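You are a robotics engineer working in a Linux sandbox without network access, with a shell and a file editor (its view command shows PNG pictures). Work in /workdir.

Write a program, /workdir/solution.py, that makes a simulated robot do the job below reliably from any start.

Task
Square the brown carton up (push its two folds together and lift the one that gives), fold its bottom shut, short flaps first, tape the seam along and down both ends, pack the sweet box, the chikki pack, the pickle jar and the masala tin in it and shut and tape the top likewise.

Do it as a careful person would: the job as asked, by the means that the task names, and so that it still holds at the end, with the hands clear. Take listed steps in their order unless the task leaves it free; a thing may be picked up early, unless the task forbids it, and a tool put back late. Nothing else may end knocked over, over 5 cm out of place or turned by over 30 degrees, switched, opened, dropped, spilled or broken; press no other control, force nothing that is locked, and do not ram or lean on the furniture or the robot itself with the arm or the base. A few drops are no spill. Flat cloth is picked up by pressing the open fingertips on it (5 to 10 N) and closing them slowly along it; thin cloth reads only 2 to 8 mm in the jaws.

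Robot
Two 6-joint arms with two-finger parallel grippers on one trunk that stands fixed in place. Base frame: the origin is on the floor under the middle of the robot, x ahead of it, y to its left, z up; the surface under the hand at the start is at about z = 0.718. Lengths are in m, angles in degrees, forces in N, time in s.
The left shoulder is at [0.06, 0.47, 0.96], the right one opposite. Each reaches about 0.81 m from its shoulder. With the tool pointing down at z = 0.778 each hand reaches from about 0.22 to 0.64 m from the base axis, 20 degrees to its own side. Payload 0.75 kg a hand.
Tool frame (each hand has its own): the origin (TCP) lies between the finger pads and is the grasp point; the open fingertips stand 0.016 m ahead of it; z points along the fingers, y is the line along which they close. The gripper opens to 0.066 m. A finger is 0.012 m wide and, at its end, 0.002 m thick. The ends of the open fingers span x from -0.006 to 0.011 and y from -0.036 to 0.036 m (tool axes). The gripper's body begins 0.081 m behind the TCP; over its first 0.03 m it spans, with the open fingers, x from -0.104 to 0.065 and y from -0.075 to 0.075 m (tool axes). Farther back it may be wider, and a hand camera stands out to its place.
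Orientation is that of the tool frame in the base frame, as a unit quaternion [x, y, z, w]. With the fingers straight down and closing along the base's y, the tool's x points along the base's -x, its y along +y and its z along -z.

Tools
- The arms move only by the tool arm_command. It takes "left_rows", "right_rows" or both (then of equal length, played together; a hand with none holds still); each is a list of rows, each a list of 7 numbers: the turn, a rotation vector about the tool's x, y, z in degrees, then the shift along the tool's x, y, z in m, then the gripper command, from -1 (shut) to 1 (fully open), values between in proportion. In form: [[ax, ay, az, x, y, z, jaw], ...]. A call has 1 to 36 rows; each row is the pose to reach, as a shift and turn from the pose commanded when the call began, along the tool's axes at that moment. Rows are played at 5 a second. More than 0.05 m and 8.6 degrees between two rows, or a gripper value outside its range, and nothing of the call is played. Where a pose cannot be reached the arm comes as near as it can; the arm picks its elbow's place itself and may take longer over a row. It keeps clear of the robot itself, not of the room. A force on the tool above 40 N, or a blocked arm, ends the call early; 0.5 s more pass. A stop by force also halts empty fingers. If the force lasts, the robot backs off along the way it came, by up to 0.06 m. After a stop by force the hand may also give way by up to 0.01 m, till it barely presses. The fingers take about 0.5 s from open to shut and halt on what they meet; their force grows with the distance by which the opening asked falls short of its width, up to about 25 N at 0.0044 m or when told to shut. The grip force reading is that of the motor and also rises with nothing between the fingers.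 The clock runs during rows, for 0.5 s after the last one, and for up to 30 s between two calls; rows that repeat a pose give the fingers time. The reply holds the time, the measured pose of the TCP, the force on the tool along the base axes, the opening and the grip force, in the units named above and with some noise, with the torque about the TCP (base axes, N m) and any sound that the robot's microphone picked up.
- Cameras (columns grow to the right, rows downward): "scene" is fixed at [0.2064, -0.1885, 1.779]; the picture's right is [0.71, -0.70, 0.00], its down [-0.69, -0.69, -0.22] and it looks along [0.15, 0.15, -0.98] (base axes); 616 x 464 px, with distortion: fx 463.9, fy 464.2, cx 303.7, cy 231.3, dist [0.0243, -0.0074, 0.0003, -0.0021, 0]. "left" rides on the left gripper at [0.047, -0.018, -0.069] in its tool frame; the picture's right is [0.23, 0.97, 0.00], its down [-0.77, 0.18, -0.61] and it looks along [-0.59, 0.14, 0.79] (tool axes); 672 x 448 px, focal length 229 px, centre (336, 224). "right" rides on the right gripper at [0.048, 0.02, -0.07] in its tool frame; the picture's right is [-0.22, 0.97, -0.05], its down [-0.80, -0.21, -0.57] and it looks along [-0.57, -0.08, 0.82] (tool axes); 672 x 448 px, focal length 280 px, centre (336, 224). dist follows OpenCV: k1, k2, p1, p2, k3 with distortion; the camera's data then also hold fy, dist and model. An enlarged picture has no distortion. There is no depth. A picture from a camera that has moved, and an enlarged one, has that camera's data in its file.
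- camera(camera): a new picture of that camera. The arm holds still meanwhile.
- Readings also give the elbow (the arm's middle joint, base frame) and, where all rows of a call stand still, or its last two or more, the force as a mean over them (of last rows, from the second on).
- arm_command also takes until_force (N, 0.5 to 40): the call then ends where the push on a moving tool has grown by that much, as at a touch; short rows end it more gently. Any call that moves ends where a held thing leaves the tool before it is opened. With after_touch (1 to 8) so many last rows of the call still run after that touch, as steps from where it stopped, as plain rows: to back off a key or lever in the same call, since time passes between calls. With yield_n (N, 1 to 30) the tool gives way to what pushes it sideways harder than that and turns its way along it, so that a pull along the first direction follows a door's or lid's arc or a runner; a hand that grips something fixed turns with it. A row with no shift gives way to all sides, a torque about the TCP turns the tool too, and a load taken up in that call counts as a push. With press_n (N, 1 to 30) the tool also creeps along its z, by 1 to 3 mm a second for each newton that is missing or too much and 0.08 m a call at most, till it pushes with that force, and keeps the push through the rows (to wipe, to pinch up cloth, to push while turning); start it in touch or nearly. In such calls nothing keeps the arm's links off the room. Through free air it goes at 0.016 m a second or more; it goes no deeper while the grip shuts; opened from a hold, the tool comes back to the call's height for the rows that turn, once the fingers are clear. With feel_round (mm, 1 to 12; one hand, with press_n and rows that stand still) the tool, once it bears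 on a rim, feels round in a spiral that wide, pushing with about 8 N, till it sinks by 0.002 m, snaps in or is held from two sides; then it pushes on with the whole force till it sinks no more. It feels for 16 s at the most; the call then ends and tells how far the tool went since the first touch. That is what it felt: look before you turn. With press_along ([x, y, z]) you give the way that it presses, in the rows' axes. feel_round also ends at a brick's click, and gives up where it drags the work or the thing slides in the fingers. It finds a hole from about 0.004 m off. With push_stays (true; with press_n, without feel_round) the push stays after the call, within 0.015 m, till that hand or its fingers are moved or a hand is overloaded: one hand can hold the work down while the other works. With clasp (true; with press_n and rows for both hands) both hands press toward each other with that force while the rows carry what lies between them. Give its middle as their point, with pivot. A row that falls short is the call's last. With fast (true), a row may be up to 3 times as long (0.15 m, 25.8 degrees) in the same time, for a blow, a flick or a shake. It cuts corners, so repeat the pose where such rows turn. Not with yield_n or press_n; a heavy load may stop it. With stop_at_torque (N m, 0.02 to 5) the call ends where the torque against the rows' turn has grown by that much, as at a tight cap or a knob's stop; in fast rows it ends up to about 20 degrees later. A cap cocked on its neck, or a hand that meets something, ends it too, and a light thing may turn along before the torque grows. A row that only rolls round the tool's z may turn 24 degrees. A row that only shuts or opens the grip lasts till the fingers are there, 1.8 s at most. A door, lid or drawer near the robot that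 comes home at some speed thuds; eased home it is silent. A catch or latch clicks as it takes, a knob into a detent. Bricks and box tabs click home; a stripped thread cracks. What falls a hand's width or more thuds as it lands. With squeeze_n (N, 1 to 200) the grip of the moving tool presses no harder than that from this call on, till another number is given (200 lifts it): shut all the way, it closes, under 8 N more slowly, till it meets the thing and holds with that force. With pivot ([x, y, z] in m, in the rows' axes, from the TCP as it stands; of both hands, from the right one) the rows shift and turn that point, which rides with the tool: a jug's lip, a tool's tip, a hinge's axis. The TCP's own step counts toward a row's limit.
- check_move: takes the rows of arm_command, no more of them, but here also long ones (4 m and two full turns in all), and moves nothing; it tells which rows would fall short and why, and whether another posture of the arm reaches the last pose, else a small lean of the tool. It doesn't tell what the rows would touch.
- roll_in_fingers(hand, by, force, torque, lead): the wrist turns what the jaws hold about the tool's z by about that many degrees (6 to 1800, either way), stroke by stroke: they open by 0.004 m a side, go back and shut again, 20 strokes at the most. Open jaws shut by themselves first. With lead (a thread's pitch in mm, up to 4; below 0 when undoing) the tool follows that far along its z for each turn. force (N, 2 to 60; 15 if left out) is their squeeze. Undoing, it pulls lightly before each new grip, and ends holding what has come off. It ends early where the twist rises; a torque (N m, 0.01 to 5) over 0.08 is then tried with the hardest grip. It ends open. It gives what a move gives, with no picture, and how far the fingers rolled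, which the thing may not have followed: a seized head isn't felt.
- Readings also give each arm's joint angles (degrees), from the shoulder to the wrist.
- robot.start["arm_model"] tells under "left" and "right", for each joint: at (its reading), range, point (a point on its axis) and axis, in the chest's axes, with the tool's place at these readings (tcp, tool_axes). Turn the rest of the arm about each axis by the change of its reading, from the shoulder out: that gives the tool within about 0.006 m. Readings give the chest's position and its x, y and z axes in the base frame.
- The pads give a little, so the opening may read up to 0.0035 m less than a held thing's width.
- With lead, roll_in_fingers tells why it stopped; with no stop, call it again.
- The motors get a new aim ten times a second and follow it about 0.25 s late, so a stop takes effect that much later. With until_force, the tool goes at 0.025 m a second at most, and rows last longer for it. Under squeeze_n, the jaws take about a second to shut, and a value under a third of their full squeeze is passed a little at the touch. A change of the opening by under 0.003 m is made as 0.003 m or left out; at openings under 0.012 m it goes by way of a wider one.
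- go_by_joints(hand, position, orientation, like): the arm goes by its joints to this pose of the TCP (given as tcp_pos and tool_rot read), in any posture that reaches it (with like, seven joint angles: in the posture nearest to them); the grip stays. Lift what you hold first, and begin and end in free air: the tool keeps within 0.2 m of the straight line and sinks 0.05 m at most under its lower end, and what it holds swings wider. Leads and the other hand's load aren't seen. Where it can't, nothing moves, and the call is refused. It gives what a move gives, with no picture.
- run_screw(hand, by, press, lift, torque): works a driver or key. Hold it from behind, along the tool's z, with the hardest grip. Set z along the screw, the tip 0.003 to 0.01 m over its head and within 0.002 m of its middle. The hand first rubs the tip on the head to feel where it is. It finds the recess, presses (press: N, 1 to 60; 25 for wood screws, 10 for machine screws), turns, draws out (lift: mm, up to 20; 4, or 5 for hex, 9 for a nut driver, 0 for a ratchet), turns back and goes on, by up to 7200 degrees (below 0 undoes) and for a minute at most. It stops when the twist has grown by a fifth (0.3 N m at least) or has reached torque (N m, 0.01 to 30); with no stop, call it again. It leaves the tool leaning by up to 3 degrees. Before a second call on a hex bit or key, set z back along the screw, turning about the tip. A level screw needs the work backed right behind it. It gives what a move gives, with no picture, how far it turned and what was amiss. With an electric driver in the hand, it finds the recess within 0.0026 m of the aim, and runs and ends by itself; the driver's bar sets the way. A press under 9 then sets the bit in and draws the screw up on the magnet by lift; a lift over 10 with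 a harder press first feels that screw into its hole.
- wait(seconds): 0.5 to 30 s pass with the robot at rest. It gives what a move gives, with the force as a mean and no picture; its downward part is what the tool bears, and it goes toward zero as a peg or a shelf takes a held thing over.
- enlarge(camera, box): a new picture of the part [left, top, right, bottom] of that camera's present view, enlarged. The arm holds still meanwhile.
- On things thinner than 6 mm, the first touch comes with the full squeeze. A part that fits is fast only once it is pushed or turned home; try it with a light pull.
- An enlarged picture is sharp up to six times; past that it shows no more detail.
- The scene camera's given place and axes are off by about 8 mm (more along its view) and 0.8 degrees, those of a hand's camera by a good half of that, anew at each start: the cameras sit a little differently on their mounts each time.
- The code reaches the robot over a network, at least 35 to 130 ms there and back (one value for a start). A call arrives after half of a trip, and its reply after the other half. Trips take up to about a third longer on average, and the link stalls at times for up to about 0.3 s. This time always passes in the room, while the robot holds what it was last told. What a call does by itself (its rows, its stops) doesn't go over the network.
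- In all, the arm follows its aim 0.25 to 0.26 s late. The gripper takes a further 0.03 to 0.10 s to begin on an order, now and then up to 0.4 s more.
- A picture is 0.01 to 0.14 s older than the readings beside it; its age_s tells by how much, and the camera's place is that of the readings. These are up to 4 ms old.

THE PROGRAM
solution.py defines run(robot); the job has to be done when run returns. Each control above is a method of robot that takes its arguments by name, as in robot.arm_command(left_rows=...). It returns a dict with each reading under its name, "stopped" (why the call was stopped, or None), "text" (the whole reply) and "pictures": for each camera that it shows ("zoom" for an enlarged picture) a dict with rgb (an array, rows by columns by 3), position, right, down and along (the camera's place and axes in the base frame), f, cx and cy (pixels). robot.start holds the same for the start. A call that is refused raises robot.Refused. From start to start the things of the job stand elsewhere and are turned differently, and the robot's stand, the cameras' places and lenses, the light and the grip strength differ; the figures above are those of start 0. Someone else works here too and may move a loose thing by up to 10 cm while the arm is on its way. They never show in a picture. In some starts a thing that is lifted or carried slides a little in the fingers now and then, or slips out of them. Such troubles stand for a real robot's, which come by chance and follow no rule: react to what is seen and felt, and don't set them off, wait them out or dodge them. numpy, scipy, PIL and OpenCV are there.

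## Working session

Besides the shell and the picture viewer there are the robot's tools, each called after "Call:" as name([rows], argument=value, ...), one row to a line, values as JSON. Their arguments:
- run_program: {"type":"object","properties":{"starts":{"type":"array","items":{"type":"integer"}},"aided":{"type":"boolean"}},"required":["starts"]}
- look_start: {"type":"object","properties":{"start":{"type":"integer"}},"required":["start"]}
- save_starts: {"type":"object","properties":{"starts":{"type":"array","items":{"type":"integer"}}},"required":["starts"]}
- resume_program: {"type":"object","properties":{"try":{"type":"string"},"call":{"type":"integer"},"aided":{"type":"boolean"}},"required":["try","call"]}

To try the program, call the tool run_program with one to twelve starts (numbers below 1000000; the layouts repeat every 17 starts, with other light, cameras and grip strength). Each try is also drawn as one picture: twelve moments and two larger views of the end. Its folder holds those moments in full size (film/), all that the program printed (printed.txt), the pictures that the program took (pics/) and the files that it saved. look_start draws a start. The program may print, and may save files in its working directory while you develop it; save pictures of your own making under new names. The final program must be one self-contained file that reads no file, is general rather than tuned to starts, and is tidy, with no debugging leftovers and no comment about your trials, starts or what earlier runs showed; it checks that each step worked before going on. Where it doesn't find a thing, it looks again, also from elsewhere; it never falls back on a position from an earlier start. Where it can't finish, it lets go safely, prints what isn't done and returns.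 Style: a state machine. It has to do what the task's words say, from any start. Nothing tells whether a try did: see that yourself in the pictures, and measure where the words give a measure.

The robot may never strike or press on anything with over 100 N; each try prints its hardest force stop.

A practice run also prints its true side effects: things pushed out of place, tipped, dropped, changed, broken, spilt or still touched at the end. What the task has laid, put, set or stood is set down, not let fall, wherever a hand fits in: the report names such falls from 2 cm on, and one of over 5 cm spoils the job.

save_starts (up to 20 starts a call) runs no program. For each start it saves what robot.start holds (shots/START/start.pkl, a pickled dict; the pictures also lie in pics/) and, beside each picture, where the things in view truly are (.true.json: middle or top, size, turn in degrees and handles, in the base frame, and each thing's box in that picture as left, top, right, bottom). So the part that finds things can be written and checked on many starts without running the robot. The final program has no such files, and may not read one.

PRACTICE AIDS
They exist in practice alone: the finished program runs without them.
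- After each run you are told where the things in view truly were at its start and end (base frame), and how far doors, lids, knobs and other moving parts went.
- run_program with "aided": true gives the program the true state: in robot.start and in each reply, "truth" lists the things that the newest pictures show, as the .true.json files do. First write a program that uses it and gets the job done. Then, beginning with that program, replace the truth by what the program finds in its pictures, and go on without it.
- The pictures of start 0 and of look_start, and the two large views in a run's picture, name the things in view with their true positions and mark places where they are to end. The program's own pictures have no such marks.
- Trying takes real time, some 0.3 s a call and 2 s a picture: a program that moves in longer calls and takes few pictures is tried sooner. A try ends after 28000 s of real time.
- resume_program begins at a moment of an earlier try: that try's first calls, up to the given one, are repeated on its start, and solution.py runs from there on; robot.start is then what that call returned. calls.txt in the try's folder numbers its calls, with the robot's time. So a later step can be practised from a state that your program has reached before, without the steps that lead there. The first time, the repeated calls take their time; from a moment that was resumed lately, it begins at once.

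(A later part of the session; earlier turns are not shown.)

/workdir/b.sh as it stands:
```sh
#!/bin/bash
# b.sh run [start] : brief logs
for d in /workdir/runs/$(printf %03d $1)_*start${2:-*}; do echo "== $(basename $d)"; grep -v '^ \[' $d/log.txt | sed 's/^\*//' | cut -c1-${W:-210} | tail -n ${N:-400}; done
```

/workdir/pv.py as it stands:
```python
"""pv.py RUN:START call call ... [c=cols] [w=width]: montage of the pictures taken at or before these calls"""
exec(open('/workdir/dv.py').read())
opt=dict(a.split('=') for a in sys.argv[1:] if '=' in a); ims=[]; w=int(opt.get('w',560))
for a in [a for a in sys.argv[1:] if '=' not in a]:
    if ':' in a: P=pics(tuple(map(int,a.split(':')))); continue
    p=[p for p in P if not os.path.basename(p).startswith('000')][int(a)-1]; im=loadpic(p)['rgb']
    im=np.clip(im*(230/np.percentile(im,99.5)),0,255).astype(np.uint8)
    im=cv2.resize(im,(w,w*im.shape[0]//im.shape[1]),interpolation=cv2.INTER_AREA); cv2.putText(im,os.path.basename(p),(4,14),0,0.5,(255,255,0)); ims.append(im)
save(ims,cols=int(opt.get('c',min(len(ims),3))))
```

Call:
run_program(starts=[510,513,514,515,516,517,518,519,520,521,523,524], aided=true)

```text
start 510: the program ran to its end; ended at 1261 s after 704 calls; force stops 0; side effects: none; picture: runs/083_start510/film.png
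truly, at the start (base frame, m): brown carton middle [0.401, -0.122, 0.72], turned -69.0 degrees; sweet box middle [0.518, 0.155, 0.736], turned -78.0 degrees; brown carton inside top [0.354, -0.14, 0.797], turned -69.0 degrees; chikki pack middle [0.378, 0.119, 0.732], turned -90.0 degrees; pickle jar middle [0.363, 0.251, 0.749], turned 76.0 degrees; masala tin middle [0.449, 0.25, 0.742], turned -1.0 degrees; brown carton front bottom flap middle [0.313, -0.155, 0.72], turned to 0.0 degrees (shut 90.0, open 0.0); brown carton back bottom flap middle [0.366, -0.296, 0.729], turned to 0.0 degrees (shut 90.0, open 0.0); brown carton left bottom flap middle [0.304, -0.121, 0.727], turned to 0.0 degrees (shut 90.0, open 0.0); brown carton back wall middle [0.454, -0.263, 0.729], turned to 178.0 degrees (shut 90.0, open 0.0); brown carton left wall middle [0.388, -0.09, 0.727], turned to 2.0 degrees (shut 90.0, open 0.0); brown carton front top flap middle [0.489, -0.089, 0.72], turned to 0.0 degrees (shut 90.0, open 0.0); brown carton left top flap middle [0.473, -0.058, 0.727], turned to 0.0 degrees (shut 90.0, open 0.0); brown carton back top flap middle [0.541, -0.23, 0.729], turned to 0.0 degrees (shut 90.0, open 0.0); leaflet middle [0.738, -0.296, 0.851], turned -105.0 degrees
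truly, at the end (base frame, m): brown carton middle [0.378, -0.158, 0.776], turned 159.0 degrees; red tape gun middle [0.401, -0.63, 0.747], turned -61.0 degrees
truly, parts that move: brown carton front bottom flap turns from 90 (shut) to 0 (open) degrees: 0 at the start, -6.4 to 90.5 on the way, 90.1 at the end; brown carton back bottom flap turns from 90 (shut) to 0 (open) degrees: 0 at the start, -7.1 to 90.5 on the way, 90.1 at the end; brown carton left bottom flap turns from 90 (shut) to 0 (open) degrees: 0 at the start, 0 to 172 on the way, 89.7 at the end; brown carton back wall turns from 90 (shut) to 0 (open) degrees: 178 at the start, 45 to 178 on the way, 92.6 at the end; brown carton left wall turns from 90 (shut) to 0 (open) degrees: 2 at the start, 2 to 135 on the way, 87.4 at the end; brown carton front top flap turns from 90 (shut) to 0 (open) degrees: 0 at the start, -149.9 to 90.6 on the way, 90.6 at the end; brown carton left top flap turns from 90 (shut) to 0 (open) degrees: 0 at the start, -2.5 to 172 on the way, 102.3 at the end; brown carton back top flap turns from 90 (shut) to 0 (open) degrees: 0 at the start, -150.6 to 90.7 on the way, 90.6 at the end

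start 513: the program ran to its end; ended at 1361 s after 756 calls; force stops 0; side effects: none; picture: runs/083_start513/film.png
truly, at the start (base frame, m): brown carton middle [0.3, -0.236, 0.719], turned -107.0 degrees; sweet box middle [0.39, 0.087, 0.735], turned 22.0 degrees; brown carton inside top [0.253, -0.221, 0.796], turned -107.0 degrees; chikki pack middle [0.502, 0.004, 0.73], turned -170.0 degrees; pickle jar middle [0.365, 0.273, 0.746], turned 153.0 degrees; masala tin middle [0.415, -0.011, 0.741], turned 92.0 degrees; brown carton back top flap middle [0.345, -0.407, 0.728], turned to 0.0 degrees (shut 90.0, open 0.0); brown carton back wall middle [0.255, -0.379, 0.728], turned to 178.0 degrees (shut 90.0, open 0.0); brown carton front top flap middle [0.389, -0.264, 0.719], turned to 0.0 degrees (shut 90.0, open 0.0); brown carton left top flap middle [0.396, -0.229, 0.726], turned to 0.0 degrees (shut 90.0, open 0.0); brown carton left wall middle [0.31, -0.202, 0.726], turned to 2.0 degrees (shut 90.0, open 0.0); brown carton back bottom flap middle [0.166, -0.351, 0.728], turned to 0.0 degrees (shut 90.0, open 0.0); red tape gun middle [0.34, -0.58, 0.746], turned 1.0 degrees; brown carton front bottom flap middle [0.21, -0.208, 0.719], turned to 0.0 degrees (shut 90.0, open 0.0); brown carton left bottom flap middle [0.224, -0.176, 0.726], turned to 0.0 degrees (shut 90.0, open 0.0); leaflet middle [0.7, -0.212, 0.85], turned -100.0 degrees
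truly, at the end (base frame, m): brown carton middle [0.382, -0.152, 0.775], turned 159.0 degrees; red tape gun middle [0.342, -0.582, 0.746], turned 1.0 degrees
truly, parts that move: brown carton back top flap turns from 90 (shut) to 0 (open) degrees: 0 at the start, -152.3 to 90.6 on the way, 90.6 at the end; brown carton back wall turns from 90 (shut) to 0 (open) degrees: 178 at the start, 45 to 178 on the way, 92.5 at the end; brown carton front top flap turns from 90 (shut) to 0 (open) degrees: 0 at the start, -148.9 to 90.6 on the way, 90.6 at the end; brown carton left top flap turns from 90 (shut) to 0 (open) degrees: 0 at the start, -1.3 to 172 on the way, 101.9 at the end; brown carton left wall turns from 90 (shut) to 0 (open) degrees: 2 at the start, 2 to 135 on the way, 87.5 at the end; brown carton back bottom flap turns from 90 (shut) to 0 (open) degrees: 0 at the start, -6.3 to 90.5 on the way, 90.1 at the end; brown carton front bottom flap turns from 90 (shut) to 0 (open) degrees: 0 at the start, -6 to 90.5 on the way, 90.1 at the end; brown carton left bottom flap turns from 90 (shut) to 0 (open) degrees: 0 at the start, 0 to 172 on the way, 89.9 at the end

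start 514: the program ran to its end; ended at 1297 s after 764 calls; force stops 0; side effects: none; picture: runs/083_start514/film.png
truly, at the start (base frame, m): brown carton middle [0.378, -0.106, 0.727], turned -77.0 degrees; sweet box middle [0.362, 0.311, 0.744], turned 5.0 degrees; brown carton inside top [0.329, -0.117, 0.804], turned -77.0 degrees; chikki pack middle [0.6, 0.039, 0.74], turned -174.0 degrees; pickle jar middle [0.492, 0.088, 0.753], turned -27.0 degrees; masala tin middle [0.369, 0.166, 0.748], turned 18.0 degrees; brown carton left wall middle [0.369, -0.072, 0.734], turned to 2.0 degrees (shut 90.0, open 0.0); brown carton back wall middle [0.412, -0.252, 0.737], turned to 178.0 degrees (shut 90.0, open 0.0); brown carton front bottom flap middle [0.286, -0.128, 0.727], turned to 0.0 degrees (shut 90.0, open 0.0); brown carton left bottom flap middle [0.282, -0.093, 0.734], turned to 0.0 degrees (shut 90.0, open 0.0); brown carton front top flap middle [0.469, -0.084, 0.727], turned to 0.0 degrees (shut 90.0, open 0.0); brown carton left top flap middle [0.457, -0.051, 0.734], turned to 0.0 degrees (shut 90.0, open 0.0); brown carton back bottom flap middle [0.321, -0.273, 0.737], turned to 0.0 degrees (shut 90.0, open 0.0); brown carton back top flap middle [0.503, -0.23, 0.737], turned to 0.0 degrees (shut 90.0, open 0.0); red tape gun middle [0.398, -0.477, 0.755], turned 2.0 degrees; leaflet middle [0.812, -0.123, 0.858], turned -91.0 degrees
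truly, at the end (base frame, m): brown carton middle [0.375, -0.148, 0.783], turned 159.0 degrees; red tape gun middle [0.401, -0.478, 0.755], turned 2.0 degrees
truly, parts that move: brown carton left wall turns from 90 (shut) to 0 (open) degrees: 2 at the start, 2 to 135 on the way, 87.4 at the end; brown carton back wall turns from 90 (shut) to 0 (open) degrees: 178 at the start, 45 to 178 on the way, 92.6 at the end; brown carton front bottom flap turns from 90 (shut) to 0 (open) degrees: 0 at the start, -6.8 to 90.5 on the way, 90.1 at the end; brown carton left bottom flap turns from 90 (shut) to 0 (open) degrees: 0 at the start, 0 to 172 on the way, 89.9 at the end; brown carton front top flap turns from 90 (shut) to 0 (open) degrees: 0 at the start, -150.6 to 90.6 on the way, 90.5 at the end; brown carton left top flap turns from 90 (shut) to 0 (open) degrees: 0 at the start, -1.9 to 172 on the way, 101.9 at the end; brown carton back bottom flap turns from 90 (shut) to 0 (open) degrees: 0 at the start, -7.4 to 90.5 on the way, 90.1 at the end; brown carton back top flap turns from 90 (shut) to 0 (open) degrees: 0 at the start, -152.7 to 90.6 on the way, 90.6 at the end

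start 515: the program ran to its end; ended at 1351 s after 747 calls; force stops 0; side effects: none; picture: runs/083_start515/film.png
truly, at the start (base frame, m): brown carton middle [0.378, -0.126, 0.717], turned -77.0 degrees; sweet box middle [0.444, 0.126, 0.733], turned 107.0 degrees; brown carton inside top [0.329, -0.137, 0.793], turned -77.0 degrees; chikki pack middle [0.574, 0.098, 0.729], turned 116.0 degrees; pickle jar middle [0.302, 0.115, 0.745], turned 120.0 degrees; masala tin middle [0.286, 0.282, 0.737], turned -172.0 degrees; brown carton back wall middle [0.41, -0.272, 0.726], turned to 178.0 degrees (shut 90.0, open 0.0); brown carton left wall middle [0.37, -0.092, 0.723], turned to 2.0 degrees (shut 90.0, open 0.0); brown carton back bottom flap middle [0.319, -0.293, 0.726], turned to 0.0 degrees (shut 90.0, open 0.0); brown carton front bottom flap middle [0.286, -0.146, 0.717], turned to 0.0 degrees (shut 90.0, open 0.0); brown carton left bottom flap middle [0.282, -0.111, 0.723], turned to 0.0 degrees (shut 90.0, open 0.0); brown carton back top flap middle [0.502, -0.252, 0.726], turned to 0.0 degrees (shut 90.0, open 0.0); brown carton front top flap middle [0.469, -0.105, 0.717], turned to 0.0 degrees (shut 90.0, open 0.0); brown carton left top flap middle [0.458, -0.072, 0.723], turned to 0.0 degrees (shut 90.0, open 0.0); red tape gun middle [0.583, -0.428, 0.744], turned 55.0 degrees
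truly, at the end (base frame, m): brown carton middle [0.38, -0.152, 0.772], turned 159.0 degrees
truly, parts that move: brown carton back wall turns from 90 (shut) to 0 (open) degrees: 178 at the start, 45 to 178 on the way, 92.6 at the end; brown carton left wall turns from 90 (shut) to 0 (open) degrees: 2 at the start, 2 to 135 on the way, 87.4 at the end; brown carton back bottom flap turns from 90 (shut) to 0 (open) degrees: 0 at the start, -5.8 to 90.5 on the way, 90.1 at the end; brown carton front bottom flap turns from 90 (shut) to 0 (open) degrees: 0 at the start, -5.9 to 90.5 on the way, 90 at the end; brown carton left bottom flap turns from 90 (shut) to 0 (open) degrees: 0 at the start, 0 to 172 on the way, 89.8 at the end; brown carton back top flap turns from 90 (shut) to 0 (open) degrees: 0 at the start, -150 to 90.7 on the way, 90.6 at the end; brown carton front top flap turns from 90 (shut) to 0 (open) degrees: 0 at the start, -150.8 to 90.7 on the way, 90.6 at the end; brown carton left top flap turns from 90 (shut) to 0 (open) degrees: 0 at the start, -4.8 to 172 on the way, 102.4 at the end

start 516: the program ran to its end; ended at 1393 s after 835 calls; force stops 0; side effects: none; picture: runs/083_start516/film.png
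truly, at the start (base frame, m): brown carton middle [0.367, -0.234, 0.715], turned -87.0 degrees; sweet box middle [0.343, 0.214, 0.732], turned 165.0 degrees; brown carton inside top [0.317, -0.236, 0.792], turned -87.0 degrees; chikki pack middle [0.452, -0.001, 0.729], turned -155.0 degrees; pickle jar middle [0.335, 0.06, 0.744], turned 174.0 degrees; masala tin middle [0.316, -0.046, 0.738], turned 146.0 degrees; brown carton back wall middle [0.375, -0.383, 0.724], turned to 178.0 degrees (shut 90.0, open 0.0); brown carton back top flap middle [0.469, -0.378, 0.724], turned to 0.0 degrees (shut 90.0, open 0.0); brown carton back bottom flap middle [0.281, -0.389, 0.724], turned to 0.0 degrees (shut 90.0, open 0.0); brown carton front top flap middle [0.46, -0.228, 0.715], turned to 0.0 degrees (shut 90.0, open 0.0); leaflet middle [0.686, -0.353, 0.846], turned -100.0 degrees; brown carton left wall middle [0.365, -0.199, 0.722], turned to 2.0 degrees (shut 90.0, open 0.0); brown carton left top flap middle [0.454, -0.194, 0.722], turned to 0.0 degrees (shut 90.0, open 0.0); brown carton front bottom flap middle [0.273, -0.239, 0.715], turned to 0.0 degrees (shut 90.0, open 0.0); brown carton left bottom flap middle [0.275, -0.204, 0.722], turned to 0.0 degrees (shut 90.0, open 0.0); red tape gun middle [0.32, -0.668, 0.742], turned 67.0 degrees
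truly, at the end (base frame, m): brown carton middle [0.396, -0.151, 0.771], turned 160.0 degrees; red tape gun middle [0.321, -0.672, 0.742], turned 70.0 degrees
truly, parts that move: brown carton back wall turns from 90 (shut) to 0 (open) degrees: 178 at the start, 45 to 178 on the way, 92.6 at the end; brown carton back top flap turns from 90 (shut) to 0 (open) degrees: 0 at the start, -151 to 90.7 on the way, 90.6 at the end; brown carton back bottom flap turns from 90 (shut) to 0 (open) degrees: 0 at the start, -7.1 to 90.5 on the way, 90.1 at the end; brown carton front top flap turns from 90 (shut) to 0 (open) degrees: 0 at the start, -149.3 to 90.6 on the way, 90.5 at the end; brown carton left wall turns from 90 (shut) to 0 (open) degrees: 2 at the start, 2 to 135 on the way, 87.4 at the end; brown carton left top flap turns from 90 (shut) to 0 (open) degrees: 0 at the start, 0 to 172 on the way, 102 at the end; brown carton front bottom flap turns from 90 (shut) to 0 (open) degrees: 0 at the start, -6.8 to 90.5 on the way, 90.1 at the end; brown carton left bottom flap turns from 90 (shut) to 0 (open) degrees: 0 at the start, 0 to 172 on the way, 89.7 at the end

start 517: the program ran to its end; ended at 1383 s after 839 calls; force stops 0; side effects: none; picture: runs/083_start517/film.png
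truly, at the start (base frame, m): brown carton middle [0.349, -0.116, 0.714], turned -117.0 degrees; sweet box middle [0.434, 0.293, 0.729], turned -114.0 degrees; brown carton inside top [0.305, -0.093, 0.791], turned -117.0 degrees; chikki pack middle [0.531, 0.052, 0.727], turned 132.0 degrees; pickle jar middle [0.368, 0.134, 0.74], turned -144.0 degrees; masala tin middle [0.332, 0.326, 0.734], turned -161.0 degrees; brown carton left wall middle [0.365, -0.085, 0.72], turned to 2.0 degrees (shut 90.0, open 0.0); brown carton left bottom flap middle [0.285, -0.044, 0.72], turned to 0.0 degrees (shut 90.0, open 0.0); brown carton front bottom flap middle [0.266, -0.073, 0.714], turned to 0.0 degrees (shut 90.0, open 0.0); brown carton back wall middle [0.281, -0.25, 0.723], turned to 178.0 degrees (shut 90.0, open 0.0); brown carton left top flap middle [0.445, -0.126, 0.72], turned to 0.0 degrees (shut 90.0, open 0.0); brown carton front top flap middle [0.433, -0.159, 0.714], turned to 0.0 degrees (shut 90.0, open 0.0); brown carton back bottom flap middle [0.198, -0.207, 0.723], turned to 0.0 degrees (shut 90.0, open 0.0); brown carton back top flap middle [0.365, -0.292, 0.723], turned to 0.0 degrees (shut 90.0, open 0.0); brown carton right wall middle [0.265, -0.281, 0.717], turned to 2.0 degrees (shut 90.0, open 0.0); brown carton right top flap middle [0.346, -0.322, 0.717], turned to -0.0 degrees (shut 90.0, open 0.0)
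truly, at the end (base frame, m): brown carton middle [0.38, -0.148, 0.77], turned 159.0 degrees; brown carton front top flap middle [0.394, -0.113, 0.825], turned to 90.5 degrees (shut 90.0, open 0.0); brown carton left top flap middle [0.474, -0.104, 0.813], turned to 102.0 degrees (shut 90.0, open 0.0); red tape gun middle [0.289, -0.532, 0.741], turned -75.0 degrees
truly, parts that move: brown carton left wall turns from 90 (shut) to 0 (open) degrees: 2 at the start, 2 to 135 on the way, 87.5 at the end; brown carton left bottom flap turns from 90 (shut) to 0 (open) degrees: 0 at the start, 0 to 172 on the way, 89.7 at the end; brown carton front bottom flap turns from 90 (shut) to 0 (open) degrees: 0 at the start, -6.8 to 90.5 on the way, 90 at the end; brown carton back wall turns from 90 (shut) to 0 (open) degrees: 178 at the start, 45 to 178 on the way, 92.5 at the end; brown carton left top flap turns from 90 (shut) to 0 (open) degrees: 0 at the start, -2 to 172 on the way, 102 at the end; brown carton front top flap turns from 90 (shut) to 0 (open) degrees: 0 at the start, -150.5 to 90.6 on the way, 90.5 at the end; brown carton back bottom flap turns from 90 (shut) to 0 (open) degrees: 0 at the start, -7.3 to 90.5 on the way, 90.3 at the end; brown carton back top flap turns from 90 (shut) to 0 (open) degrees: 0 at the start, -152.5 to 90.7 on the way, 90.6 at the end

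start 518: the program ran to its end; ended at 1265 s after 733 calls; force stops 0; side effects: none; picture: runs/083_start518/film.png
truly, at the start (base frame, m): sweet box middle [0.403, 0.234, 0.741], turned -42.0 degrees; brown carton inside top [0.441, -0.178, 0.801], turned -106.0 degrees; chikki pack middle [0.501, 0.071, 0.736], turned -10.0 degrees; pickle jar middle [0.513, -0.029, 0.753], turned -113.0 degrees; masala tin middle [0.311, 0.059, 0.744], turned -114.0 degrees; brown carton front bottom flap middle [0.399, -0.166, 0.724], turned to 0.0 degrees (shut 90.0, open 0.0); brown carton left bottom flap middle [0.412, -0.133, 0.731], turned to 0.0 degrees (shut 90.0, open 0.0); brown carton back bottom flap middle [0.358, -0.31, 0.733], turned to 0.0 degrees (shut 90.0, open 0.0); brown carton left wall middle [0.499, -0.157, 0.731], turned to 2.0 degrees (shut 90.0, open 0.0); brown carton back wall middle [0.448, -0.336, 0.733], turned to 178.0 degrees (shut 90.0, open 0.0); brown carton left top flap middle [0.585, -0.182, 0.731], turned to 0.0 degrees (shut 90.0, open 0.0); brown carton front top flap middle [0.579, -0.217, 0.724], turned to 0.0 degrees (shut 90.0, open 0.0); brown carton back top flap middle [0.539, -0.361, 0.733], turned to 0.0 degrees (shut 90.0, open 0.0); leaflet middle [0.78, -0.218, 0.855], turned -104.0 degrees
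truly, at the end (base frame, m): brown carton middle [0.375, -0.144, 0.78], turned 160.0 degrees; red tape gun middle [0.486, -0.592, 0.751], turned -2.0 degrees
truly, parts that move: brown carton front bottom flap turns from 90 (shut) to 0 (open) degrees: 0 at the start, -6.4 to 90.5 on the way, 90.2 at the end; brown carton left bottom flap turns from 90 (shut) to 0 (open) degrees: 0 at the start, 0 to 172 on the way, 89.9 at the end; brown carton back bottom flap turns from 90 (shut) to 0 (open) degrees: 0 at the start, -6 to 90.5 on the way, 90.2 at the end; brown carton left wall turns from 90 (shut) to 0 (open) degrees: 2 at the start, 2 to 135 on the way, 87.4 at the end; brown carton back wall turns from 90 (shut) to 0 (open) degrees: 178 at the start, 45 to 178 on the way, 92.6 at the end; brown carton left top flap turns from 90 (shut) to 0 (open) degrees: 0 at the start, -1.5 to 172 on the way, 102.1 at the end; brown carton front top flap turns from 90 (shut) to 0 (open) degrees: 0 at the start, -149.5 to 90.7 on the way, 90.6 at the end; brown carton back top flap turns from 90 (shut) to 0 (open) degrees: 0 at the start, -153.9 to 90.6 on the way, 90.6 at the end

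start 519: the program ran to its end; ended at 1365 s after 770 calls; force stops 0; side effects: none; picture: runs/083_start519/film.png
truly, at the start (base frame, m): brown carton middle [0.404, -0.128, 0.723], turned -53.0 degrees; sweet box middle [0.448, 0.233, 0.741], turned 128.0 degrees; brown carton inside top [0.364, -0.158, 0.8], turned -53.0 degrees; chikki pack middle [0.581, 0.071, 0.737], turned -64.0 degrees; pickle jar middle [0.313, 0.077, 0.748], turned 162.0 degrees; masala tin middle [0.342, 0.239, 0.746], turned -35.0 degrees; brown carton left bottom flap middle [0.311, -0.155, 0.73], turned to 0.0 degrees (shut 90.0, open 0.0); brown carton left wall middle [0.382, -0.1, 0.73], turned to 2.0 degrees (shut 90.0, open 0.0); brown carton front bottom flap middle [0.329, -0.185, 0.723], turned to 0.0 degrees (shut 90.0, open 0.0); brown carton left top flap middle [0.454, -0.046, 0.73], turned to 0.0 degrees (shut 90.0, open 0.0); brown carton front top flap middle [0.478, -0.072, 0.723], turned to 0.0 degrees (shut 90.0, open 0.0); brown carton back bottom flap middle [0.419, -0.305, 0.733], turned to 0.0 degrees (shut 90.0, open 0.0); brown carton back wall middle [0.494, -0.248, 0.733], turned to 178.0 degrees (shut 90.0, open 0.0); brown carton back top flap middle [0.569, -0.191, 0.733], turned to 0.0 degrees (shut 90.0, open 0.0); red tape gun middle [0.356, -0.467, 0.751], turned -58.0 degrees
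truly, at the end (base frame, m): brown carton middle [0.381, -0.148, 0.779], turned 160.0 degrees; red tape gun middle [0.355, -0.471, 0.751], turned -57.0 degrees
truly, parts that move: brown carton left bottom flap turns from 90 (shut) to 0 (open) degrees: 0 at the start, 0 to 172 on the way, 89.7 at the end; brown carton left wall turns from 90 (shut) to 0 (open) degrees: 2 at the start, 2 to 135 on the way, 87.4 at the end; brown carton front bottom flap turns from 90 (shut) to 0 (open) degrees: 0 at the start, -6.5 to 90.5 on the way, 90.1 at the end; brown carton left top flap turns from 90 (shut) to 0 (open) degrees: 0 at the start, -3.2 to 172 on the way, 102 at the end; brown carton front top flap turns from 90 (shut) to 0 (open) degrees: 0 at the start, -148 to 90.6 on the way, 90.5 at the end; brown carton back bottom flap turns from 90 (shut) to 0 (open) degrees: 0 at the start, -7.5 to 90.5 on the way, 90.1 at the end; brown carton back wall turns from 90 (shut) to 0 (open) degrees: 178 at the start, 45 to 178 on the way, 92.6 at the end; brown carton back top flap turns from 90 (shut) to 0 (open) degrees: 0 at the start, -151.6 to 90.7 on the way, 90.6 at the end

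start 520: the program ran to its end; ended at 1337 s after 778 calls; force stops 0; side effects: none; picture: runs/083_start520/film.png
truly, at the start (base frame, m): sweet box middle [0.659, 0.233, 0.744], turned 91.0 degrees; brown carton inside top [0.474, -0.138, 0.804], turned -139.0 degrees; chikki pack middle [0.377, 0.261, 0.74], turned -86.0 degrees; pickle jar middle [0.558, 0.279, 0.754], turned -74.0 degrees; masala tin middle [0.445, 0.036, 0.747], turned -119.0 degrees; brown carton back bottom flap middle [0.332, -0.203, 0.736], turned to 0.0 degrees (shut 90.0, open 0.0); brown carton front bottom flap middle [0.445, -0.105, 0.727], turned to 0.0 degrees (shut 90.0, open 0.0); brown carton left bottom flap middle [0.474, -0.085, 0.734], turned to 0.0 degrees (shut 90.0, open 0.0); brown carton back wall middle [0.393, -0.274, 0.736], turned to 178.0 degrees (shut 90.0, open 0.0); brown carton left wall middle [0.533, -0.153, 0.734], turned to 2.0 degrees (shut 90.0, open 0.0); brown carton back top flap middle [0.454, -0.345, 0.736], turned to 0.0 degrees (shut 90.0, open 0.0); brown carton front top flap middle [0.568, -0.247, 0.727], turned to 0.0 degrees (shut 90.0, open 0.0); brown carton left top flap middle [0.592, -0.221, 0.734], turned to 0.0 degrees (shut 90.0, open 0.0)
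truly, at the end (base frame, m): brown carton middle [0.382, -0.151, 0.783], turned 159.0 degrees; red tape gun middle [0.42, -0.466, 0.754], turned -14.0 degrees
truly, parts that move: brown carton back bottom flap turns from 90 (shut) to 0 (open) degrees: 0 at the start, -8.1 to 90.5 on the way, 90.1 at the end; brown carton front bottom flap turns from 90 (shut) to 0 (open) degrees: 0 at the start, -6.8 to 90.5 on the way, 90.1 at the end; brown carton left bottom flap turns from 90 (shut) to 0 (open) degrees: 0 at the start, 0 to 172 on the way, 89.9 at the end; brown carton back wall turns from 90 (shut) to 0 (open) degrees: 178 at the start, 45 to 178 on the way, 92.5 at the end; brown carton left wall turns from 90 (shut) to 0 (open) degrees: 2 at the start, 2 to 135 on the way, 87.5 at the end; brown carton back top flap turns from 90 (shut) to 0 (open) degrees: 0 at the start, -152.2 to 90.7 on the way, 90.6 at the end; brown carton front top flap turns from 90 (shut) to 0 (open) degrees: 0 at the start, -150.3 to 90.6 on the way, 90.5 at the end; brown carton left top flap turns from 90 (shut) to 0 (open) degrees: 0 at the start, 0 to 172 on the way, 101.7 at the end

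start 521: the program ran to its end; ended at 1314 s after 744 calls; force stops 0; side effects: none; picture: runs/083_start521/film.png
truly, at the start (base frame, m): sweet box middle [0.388, 0.322, 0.746], turned 62.0 degrees; brown carton inside top [0.296, -0.011, 0.805], turned -89.0 degrees; chikki pack middle [0.499, 0.245, 0.741], turned 127.0 degrees; pickle jar middle [0.375, 0.133, 0.756], turned -8.0 degrees; masala tin middle [0.283, 0.173, 0.75], turned -103.0 degrees; brown carton back bottom flap middle [0.255, -0.162, 0.737], turned to 0.0 degrees (shut 90.0, open 0.0); brown carton front bottom flap middle [0.252, -0.012, 0.728], turned to 0.0 degrees (shut 90.0, open 0.0); brown carton left bottom flap middle [0.255, 0.023, 0.735], turned to 0.0 degrees (shut 90.0, open 0.0); brown carton back wall middle [0.349, -0.16, 0.737], turned to 178.0 degrees (shut 90.0, open 0.0); brown carton left wall middle [0.345, 0.025, 0.735], turned to 2.0 degrees (shut 90.0, open 0.0); brown carton back top flap middle [0.443, -0.158, 0.737], turned to 0.0 degrees (shut 90.0, open 0.0); brown carton front top flap middle [0.44, -0.008, 0.728], turned to 0.0 degrees (shut 90.0, open 0.0); brown carton left top flap middle [0.435, 0.027, 0.735], turned to 0.0 degrees (shut 90.0, open 0.0); red tape gun middle [0.513, -0.402, 0.755], turned 52.0 degrees
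truly, at the end (base frame, m): brown carton middle [0.383, -0.146, 0.784], turned 159.0 degrees; red tape gun middle [0.515, -0.405, 0.755], turned 51.0 degrees
truly, parts that move: brown carton back bottom flap turns from 90 (shut) to 0 (open) degrees: 0 at the start, -7.3 to 90.5 on the way, 90.1 at the end; brown carton front bottom flap turns from 90 (shut) to 0 (open) degrees: 0 at the start, -6.4 to 90.5 on the way, 90 at the end; brown carton left bottom flap turns from 90 (shut) to 0 (open) degrees: 0 at the start, 0 to 172 on the way, 89.7 at the end; brown carton back wall turns from 90 (shut) to 0 (open) degrees: 178 at the start, 45 to 178 on the way, 92.6 at the end; brown carton left wall turns from 90 (shut) to 0 (open) degrees: 2 at the start, 2 to 135 on the way, 87.4 at the end; brown carton back top flap turns from 90 (shut) to 0 (open) degrees: 0 at the start, -151.6 to 90.7 on the way, 90.6 at the end; brown carton front top flap turns from 90 (shut) to 0 (open) degrees: 0 at the start, -152 to 90.7 on the way, 90.6 at the end; brown carton left top flap turns from 90 (shut) to 0 (open) degrees: 0 at the start, -1.4 to 172 on the way, 102.2 at the end

start 523: the program ran to its end; ended at 400 s after 200 calls; force stops 0; side effects: none; picture: runs/083_start523/film.png
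truly, at the start (base frame, m): brown carton middle [0.452, -0.009, 0.727], turned -82.0 degrees; sweet box middle [0.499, 0.338, 0.744], turned 19.0 degrees; brown carton inside top [0.403, -0.016, 0.804], turned -82.0 degrees; chikki pack middle [0.317, 0.323, 0.74], turned 97.0 degrees; pickle jar middle [0.397, 0.206, 0.752], turned -170.0 degrees; masala tin middle [0.298, 0.195, 0.749], turned -173.0 degrees; brown carton left bottom flap middle [0.358, 0.013, 0.734], turned to 0.0 degrees (shut 90.0, open 0.0); brown carton front bottom flap middle [0.359, -0.022, 0.727], turned to 0.0 degrees (shut 90.0, open 0.0); brown carton back bottom flap middle [0.38, -0.17, 0.736], turned to 0.0 degrees (shut 90.0, open 0.0); brown carton left wall middle [0.447, 0.026, 0.734], turned to 2.0 degrees (shut 90.0, open 0.0); brown carton back wall middle [0.473, -0.157, 0.736], turned to 178.0 degrees (shut 90.0, open 0.0); brown carton left top flap middle [0.536, 0.039, 0.734], turned to 0.0 degrees (shut 90.0, open 0.0); brown carton front top flap middle [0.545, 0.004, 0.727], turned to 0.0 degrees (shut 90.0, open 0.0); brown carton back top flap middle [0.566, -0.144, 0.736], turned to 0.0 degrees (shut 90.0, open 0.0)
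truly, at the end (base frame, m): brown carton middle [0.452, -0.009, 0.727], turned -82.0 degrees; sweet box middle [0.499, 0.338, 0.744], turned 19.0 degrees; brown carton inside top [0.403, -0.016, 0.804], turned -82.0 degrees; chikki pack middle [0.317, 0.323, 0.74], turned 97.0 degrees; pickle jar middle [0.548, 0.252, 0.752], turned -166.0 degrees; masala tin middle [0.26, 0.226, 0.749], turned -174.0 degrees; red tape gun middle [0.492, -0.376, 0.754], turned 27.0 degrees; brown carton right top flap middle [0.567, -0.179, 0.73], turned to -0.0 degrees (shut 90.0, open 0.0); brown carton back top flap middle [0.566, -0.144, 0.736], turned to 0.0 degrees (shut 90.0, open 0.0); brown carton right bottom flap middle [0.389, -0.205, 0.73], turned to -0.0 degrees (shut 90.0, open 0.0); brown carton back wall middle [0.473, -0.157, 0.736], turned to 178.0 degrees (shut 90.0, open 0.0); brown carton back bottom flap middle [0.38, -0.17, 0.736], turned to 0.0 degrees (shut 90.0, open 0.0)
truly, parts that move: brown carton left bottom flap turns from 90 (shut) to 0 (open) degrees: 0 at the start, 0 to 0 on the way, 0 at the end; brown carton front bottom flap turns from 90 (shut) to 0 (open) degrees: 0 at the start, 0 to 0 on the way, 0 at the end; brown carton back bottom flap turns from 90 (shut) to 0 (open) degrees: 0 at the start, 0 to 0 on the way, 0 at the end; brown carton left wall turns from 90 (shut) to 0 (open) degrees: 2 at the start, 2 to 2 on the way, 2 at the end; brown carton back wall turns from 90 (shut) to 0 (open) degrees: 178 at the start, 178 to 178 on the way, 178 at the end; brown carton left top flap turns from 90 (shut) to 0 (open) degrees: 0 at the start, 0 to 0 on the way, 0 at the end; brown carton front top flap turns from 90 (shut) to 0 (open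) degrees: 0 at the start, 0 to 0 on the way, 0 at the end; brown carton back top flap turns from 90 (shut) to 0 (open) degrees: 0 at the start, 0 to 0 on the way, 0 at the end

start 524: the program ran to its end; ended at 1361 s after 785 calls; force stops 0; side effects: none; picture: runs/083_start524/film.png
truly, at the start (base frame, m): brown carton middle [0.339, -0.194, 0.722], turned -103.0 degrees; sweet box middle [0.593, 0.152, 0.739], turned 66.0 degrees; brown carton inside top [0.29, -0.183, 0.799], turned -103.0 degrees; chikki pack middle [0.435, 0.111, 0.734], turned -143.0 degrees; pickle jar middle [0.603, -0.162, 0.75], turned 111.0 degrees; masala tin middle [0.501, -0.078, 0.744], turned 128.0 degrees; brown carton back top flap middle [0.396, -0.362, 0.731], turned to 0.0 degrees (shut 90.0, open 0.0); brown carton back wall middle [0.304, -0.34, 0.731], turned to 178.0 degrees (shut 90.0, open 0.0); brown carton front top flap middle [0.43, -0.216, 0.722], turned to 0.0 degrees (shut 90.0, open 0.0); brown carton left bottom flap middle [0.259, -0.14, 0.729], turned to 0.0 degrees (shut 90.0, open 0.0); brown carton left top flap middle [0.434, -0.181, 0.729], turned to 0.0 degrees (shut 90.0, open 0.0); brown carton left wall middle [0.347, -0.16, 0.729], turned to 2.0 degrees (shut 90.0, open 0.0); brown carton back bottom flap middle [0.213, -0.319, 0.731], turned to 0.0 degrees (shut 90.0, open 0.0); brown carton front bottom flap middle [0.247, -0.173, 0.722], turned to 0.0 degrees (shut 90.0, open 0.0); red tape gun middle [0.422, -0.675, 0.75], turned 60.0 degrees
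truly, at the end (base frame, m): brown carton middle [0.377, -0.152, 0.778], turned 159.0 degrees; red tape gun middle [0.422, -0.676, 0.75], turned 61.0 degrees
truly, parts that move: brown carton back top flap turns from 90 (shut) to 0 (open) degrees: 0 at the start, -150.6 to 90.7 on the way, 90.6 at the end; brown carton back wall turns from 90 (shut) to 0 (open) degrees: 178 at the start, 45 to 178 on the way, 92.5 at the end; brown carton front top flap turns from 90 (shut) to 0 (open) degrees: 0 at the start, -149.1 to 90.6 on the way, 90.5 at the end; brown carton left bottom flap turns from 90 (shut) to 0 (open) degrees: 0 at the start, 0 to 172 on the way, 89.7 at the end; brown carton left top flap turns from 90 (shut) to 0 (open) degrees: 0 at the start, -1.3 to 172 on the way, 102 at the end; brown carton left wall turns from 90 (shut) to 0 (open) degrees: 2 at the start, 2 to 135 on the way, 87.5 at the end; brown carton back bottom flap turns from 90 (shut) to 0 (open) degrees: 0 at the start, -6.5 to 90.5 on the way, 90.1 at the end; brown carton front bottom flap turns from 90 (shut) to 0 (open) degrees: 0 at the start, -6.2 to 90.5 on the way, 90.1 at the end
```

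```bash
cd /workdir && cp fallback_solution.py solution.py; W=200 N=2000 ./b.sh 83 | grep -a '== 0\|!!\|undone\|Error'
```

```text
== 083_start510
[704] undone 0
== 083_start513
[756] undone 0
== 083_start514
[764] undone 0
== 083_start515
[78] !! clear_table: the chikki pack has been moved ['clear_table:1664', 'make_room:1658', '<genexpr>:1658', 'move_aside:1435', 'take:1322', 'reach_for:1304', 'look:1295']
[747] undone 0
== 083_start516
[835] undone 0
== 083_start517
[63] !! clear_table: a move was stopped: stopped in row 2 (left hand): the held thing left the tool; the commanded pose is now the measured one ['clear_table:1664', 'make_room:1658', '<genexpr>:1658',
[608] !! pack: a move was stopped: stopped in row 5 (left hand): the held thing left the tool; the commanded pose is now the measured one ['pack:2090', 'put_in:2105', 'take:1331', 'move:662', 'play:63
[839] undone 0
== 083_start518
[733] undone 0
== 083_start519
[770] undone 0
== 083_start520
[778] undone 0
== 083_start521
[53] !! clear_table: the chikki pack has been moved ['clear_table:1664', 'make_room:1658', '<genexpr>:1658', 'move_aside:1435', 'take:1322', 'reach_for:1304', 'look:1295']
[744] undone 0
== 083_start523
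[55] !! clear_table: the pickle jar has been moved ['clear_table:1664', 'make_room:1658', '<genexpr>:1658', 'move_aside:1435', 'take:1322', 'reach_for:1301', 'look:1295']
[58] !! clear_table: the pickle jar has been moved ['clear_table:1664', 'make_room:1658', '<genexpr>:1658', 'move_aside:1435', 'take:1322', 'reach_for:1301', 'look:1295']
[105] !! clear_table: the tape gun has been moved ['clear_table:1664', 'make_room:1654', 'make_gun_handy:1484', 'slide_gun:1466', 'reach_for:1301', 'look:1295']
[132] !! clear_table: the tape gun has been moved ['clear_table:1664', 'make_room:1654', 'make_gun_handy:1484', 'slide_gun:1466', 'reach_for:1304', 'look:1295']
[146] !! clear_table: the tape gun has been moved ['clear_table:1664', 'make_room:1654', 'make_gun_handy:1484', 'slide_gun:1466', 'reach_for:1301', 'look:1295']
[172] !! clear_table: the tape gun has been moved ['clear_table:1664', 'make_room:1654', 'make_gun_handy:1484', 'slide_gun:1466', 'reach_for:1304', 'look:1295']
[198] !! clear_table: the tape gun has been moved ['clear_table:1664', 'make_room:1654', 'make_gun_handy:1484', 'slide_gun:1466', 'reach_for:1304', 'look:1295']
[200] undone 8
== 083_start524
[785] undone 0
```

```bash
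cd /workdir; W=150 ./b.sh 83 523 | head -60; grep -a 'spot' runs/083_start523/log.txt | grep -a gun | cut -c1-120 | head -30; sed -n '/def find_gun/,/def find_good/p' src/eyes.py; sed -n '/^def red_map/,/^COLOURS/p' src/eyes.py
```

```text
== 083_start523
[0] #0 survey t=0
[47]   cal share 0.98
[47]   gauge (2 -3 1) -0.2
[53] #1 clear_table t=131
[53]   reach pickle jar left (399 203) tilt 0
[55] !! clear_table: the pickle jar has been moved ['clear_table:1664', 'make_room:1658', '<genexpr>:1658', 'move_aside:1435', 'take:1322', 'reach_for
[56] #2 clear_table t=138
[56]   reach pickle jar left (452 235) tilt 0
[58] !! clear_table: the pickle jar has been moved ['clear_table:1664', 'make_room:1658', '<genexpr>:1658', 'move_aside:1435', 'take:1322', 'reach_for
[59] #3 clear_table t=142
[59]   reach pickle jar left (463 242) tilt 0
[70]   held p25 pickle jar s0.97 (-0 -0 2) [-0.4  0.8 -0.1] err (1 0 -0)
[76] #4 clear_table t=166
[76]   reach masala tin left (300 192) tilt 0
[93] #5 clear_table t=193
[93]   reach tape gun right (521 -355) tilt 0
[105] !! clear_table: the tape gun has been moved ['clear_table:1664', 'make_room:1654', 'make_gun_handy:1484', 'slide_gun:1466', 'reach_for:1301', 'l
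[107] #6 clear_table t=217
[107]   reach tape gun right (519 -354) tilt 0
[132] !! clear_table: the tape gun has been moved ['clear_table:1664', 'make_room:1654', 'make_gun_handy:1484', 'slide_gun:1466', 'reach_for:1304', 'l
[134] #7 clear_table t=270
[134]   reach tape gun right (519 -354) tilt 0
[146] !! clear_table: the tape gun has been moved ['clear_table:1664', 'make_room:1654', 'make_gun_handy:1484', 'slide_gun:1466', 'reach_for:1301', 'l
[148] #8 clear_table t=297
[148]   reach tape gun right (519 -354) tilt 0
[172] !! clear_table: the tape gun has been moved ['clear_table:1664', 'make_room:1654', 'make_gun_handy:1484', 'slide_gun:1466', 'reach_for:1304', 'l
[174] #9 clear_table t=349
[174]   reach tape gun right (519 -354) tilt 0
[198] !! clear_table: the tape gun has been moved ['clear_table:1664', 'make_room:1654', 'make_gun_handy:1484', 'slide_gun:1466', 'reach_for:1304', 'l
[200] #10 clear_table t=400
[200] undone 8
 [53]   spot p1 tape gun (-0 -1 0) 0
 [97]   spot p30 tape gun False
 [99]   spot p32 tape gun False
 [100]   spot p33 tape gun False
 [101]   spot p34 tape gun False
 [102]   spot p35 tape gun False
 [103]   spot p36 tape gun False
 [105]   spot p37 tape gun (-2 1 0) 23
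 [111]   spot p38 tape gun False
 [113]   spot p40 tape gun False
 [114]   spot p41 tape gun False
 [115]   spot p42 tape gun False
 [116]   spot p43 tape gun False
 [117]   spot p44 tape gun False
 [119]   spot p45 tape gun (-2 1 0) 23
 [124]   spot p46 tape gun False
 [126]   spot p48 tape gun False
 [127]   spot p49 tape gun False
 [128]   spot p50 tape gun False
 [129]   spot p51 tape gun False
 [130]   spot p52 tape gun False
 [132]   spot p53 tape gun (-2 0 0) 0
 [138]   spot p54 tape gun False
 [140]   spot p56 tape gun False
 [141]   spot p57 tape gun False
 [142]   spot p58 tape gun False
 [143]   spot p59 tape gun False
 [144]   spot p60 tape gun False
 [146]   spot p61 tape gun (-2 1 0) 23
 [152]   spot p62 tape gun False
    def find_gun(self, views):
        """The frame of the tape gun as it lies on the table, or None."""
        z = self.body.table
        layers = [(vote(views, lambda v: np.maximum(red_map(v), tape_map(v)), z + 0.053), GUN_ROLL),
                  (vote(views, red_map, z + 0.053), GUN_RED[0]), (vote(views, red_map, z + 0.02, z + 0.04), GUN_RED[1])]
        *start, score = best_place(layers, range(-180, 180, 5))
        p, share = fit_outline(lambda p: [(GUN_RED, inv(upright(p[0], p[1], z, p[2])) @ v.pose) for v in views],
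                               start, (0.01, 0.01, 5), [(v, red_map(v)) for v in views], (14, 8, 4))
        return upright(p[0], p[1], z, p[2]) if score > 0.35 and share > 0.5 else None

    def find_good(self, name, view, expected=None, floor=0.0):
```

```bash
cd /workdir && export OMP_NUM_THREADS=1 OPENBLAS_NUM_THREADS=1; python3 pv.py 83:523 30 31 32 37; sed -n '/^def tints/,/^def plan_of/p' src/vis.py; sed -n '/^def vote/,/^def fit_outline/p' src/vis.py
```

```text
def tints(view):
    """How much redder than green, and greener than blue, each pixel is than the table."""
    return np.moveaxis(view.tint - view.white[:2].astype(np.float32), 2, 0)


def filled(view, depth):
    """The patches of a colour with their print filled in, summed over several depths of it, as glints pale it and neighbours mirror it."""
    total = np.zeros(depth.shape, np.float32)
    span = int(0.002 * view.focal[0] / max(view.pose[2, 3] - 0.75, 0.1)) * 2 + 5
    for level, weight in ((0.22, 0.55), (0.4, 0.25), (0.65, 0.25), (0.95, 0.25)):
        patches = cv2.morphologyEx(cv2.medianBlur((depth > level) & (1 - view.hidden), 3), cv2.MORPH_CLOSE, np.ones((span, span)))
        for contour in cv2.findContours(patches, cv2.RETR_EXTERNAL, cv2.CHAIN_APPROX_SIMPLE)[0]:
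            cv2.fillPoly(patches, [cv2.convexHull(contour)], 1)
        total += np.maximum(cv2.erode(patches, np.ones((3, 3))), depth > level) * np.float32(weight)
    return total


def card_map(view):
    a, b = tints(view)
    return ramp((a + b) / view.white[2], 0.4, 0.88) * ramp(b, 0.05, 0.15) * ramp(a, 0.04, 0.12) * ramp(-a, -0.7, -0.55)


def tape_map(view):
    a, b = tints(view)
    return ramp(a, 0.27, 0.34) * ramp(b, 0.3, 0.45) * ramp(-a, -0.7, -0.55)


def roll_map(view):
    """The glossy roll is browner than what lies behind it, and where it glints, still darker."""
    a, b = tints(view)
    return np.clip(1.5 * (a + b), 0, 1.2) - np.log(cv2.GaussianBlur(view.rgb[..., 2], (0, 0), 0.8) + 10)


def red_map(view):
    a, b = tints(view)
    return ramp(a - b, 0.2, 0.45) * ramp(a, 0.3, 0.55) * ramp(b + 0.2 * a, -0.04, 0.02)


def pink_map(view):
    a, b = tints(view)
    pure = ndimage.minimum_filter(b + 0.2 * a, 5) < -0.02
    return filled(view, 1.25 * a * (pure & (b < 0.2 * a)))


def blue_map(view):
    a, b = tints(view)
    return filled(view, np.minimum(-a - b, -3 * b))


def yellow_map(view):
    a, b = tints(view)
    return ramp(b - 2.5 * a, 0.05, 0.3) * ramp(b, 0.45, 0.7) * ramp(a, -0.1, 0.0)


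def print_map(view):
    """Where the picture is busy with print."""
    light = np.log(view.rgb.mean(2) + 4)
    strokes = cv2.morphologyEx(light, cv2.MORPH_GRADIENT, np.ones((3, 3))) > 0.25
    return cv2.morphologyEx(strokes.astype(np.float32), cv2.MORPH_CLOSE, cv2.getStructuringElement(cv2.MORPH_ELLIPSE, (25, 25)))
```

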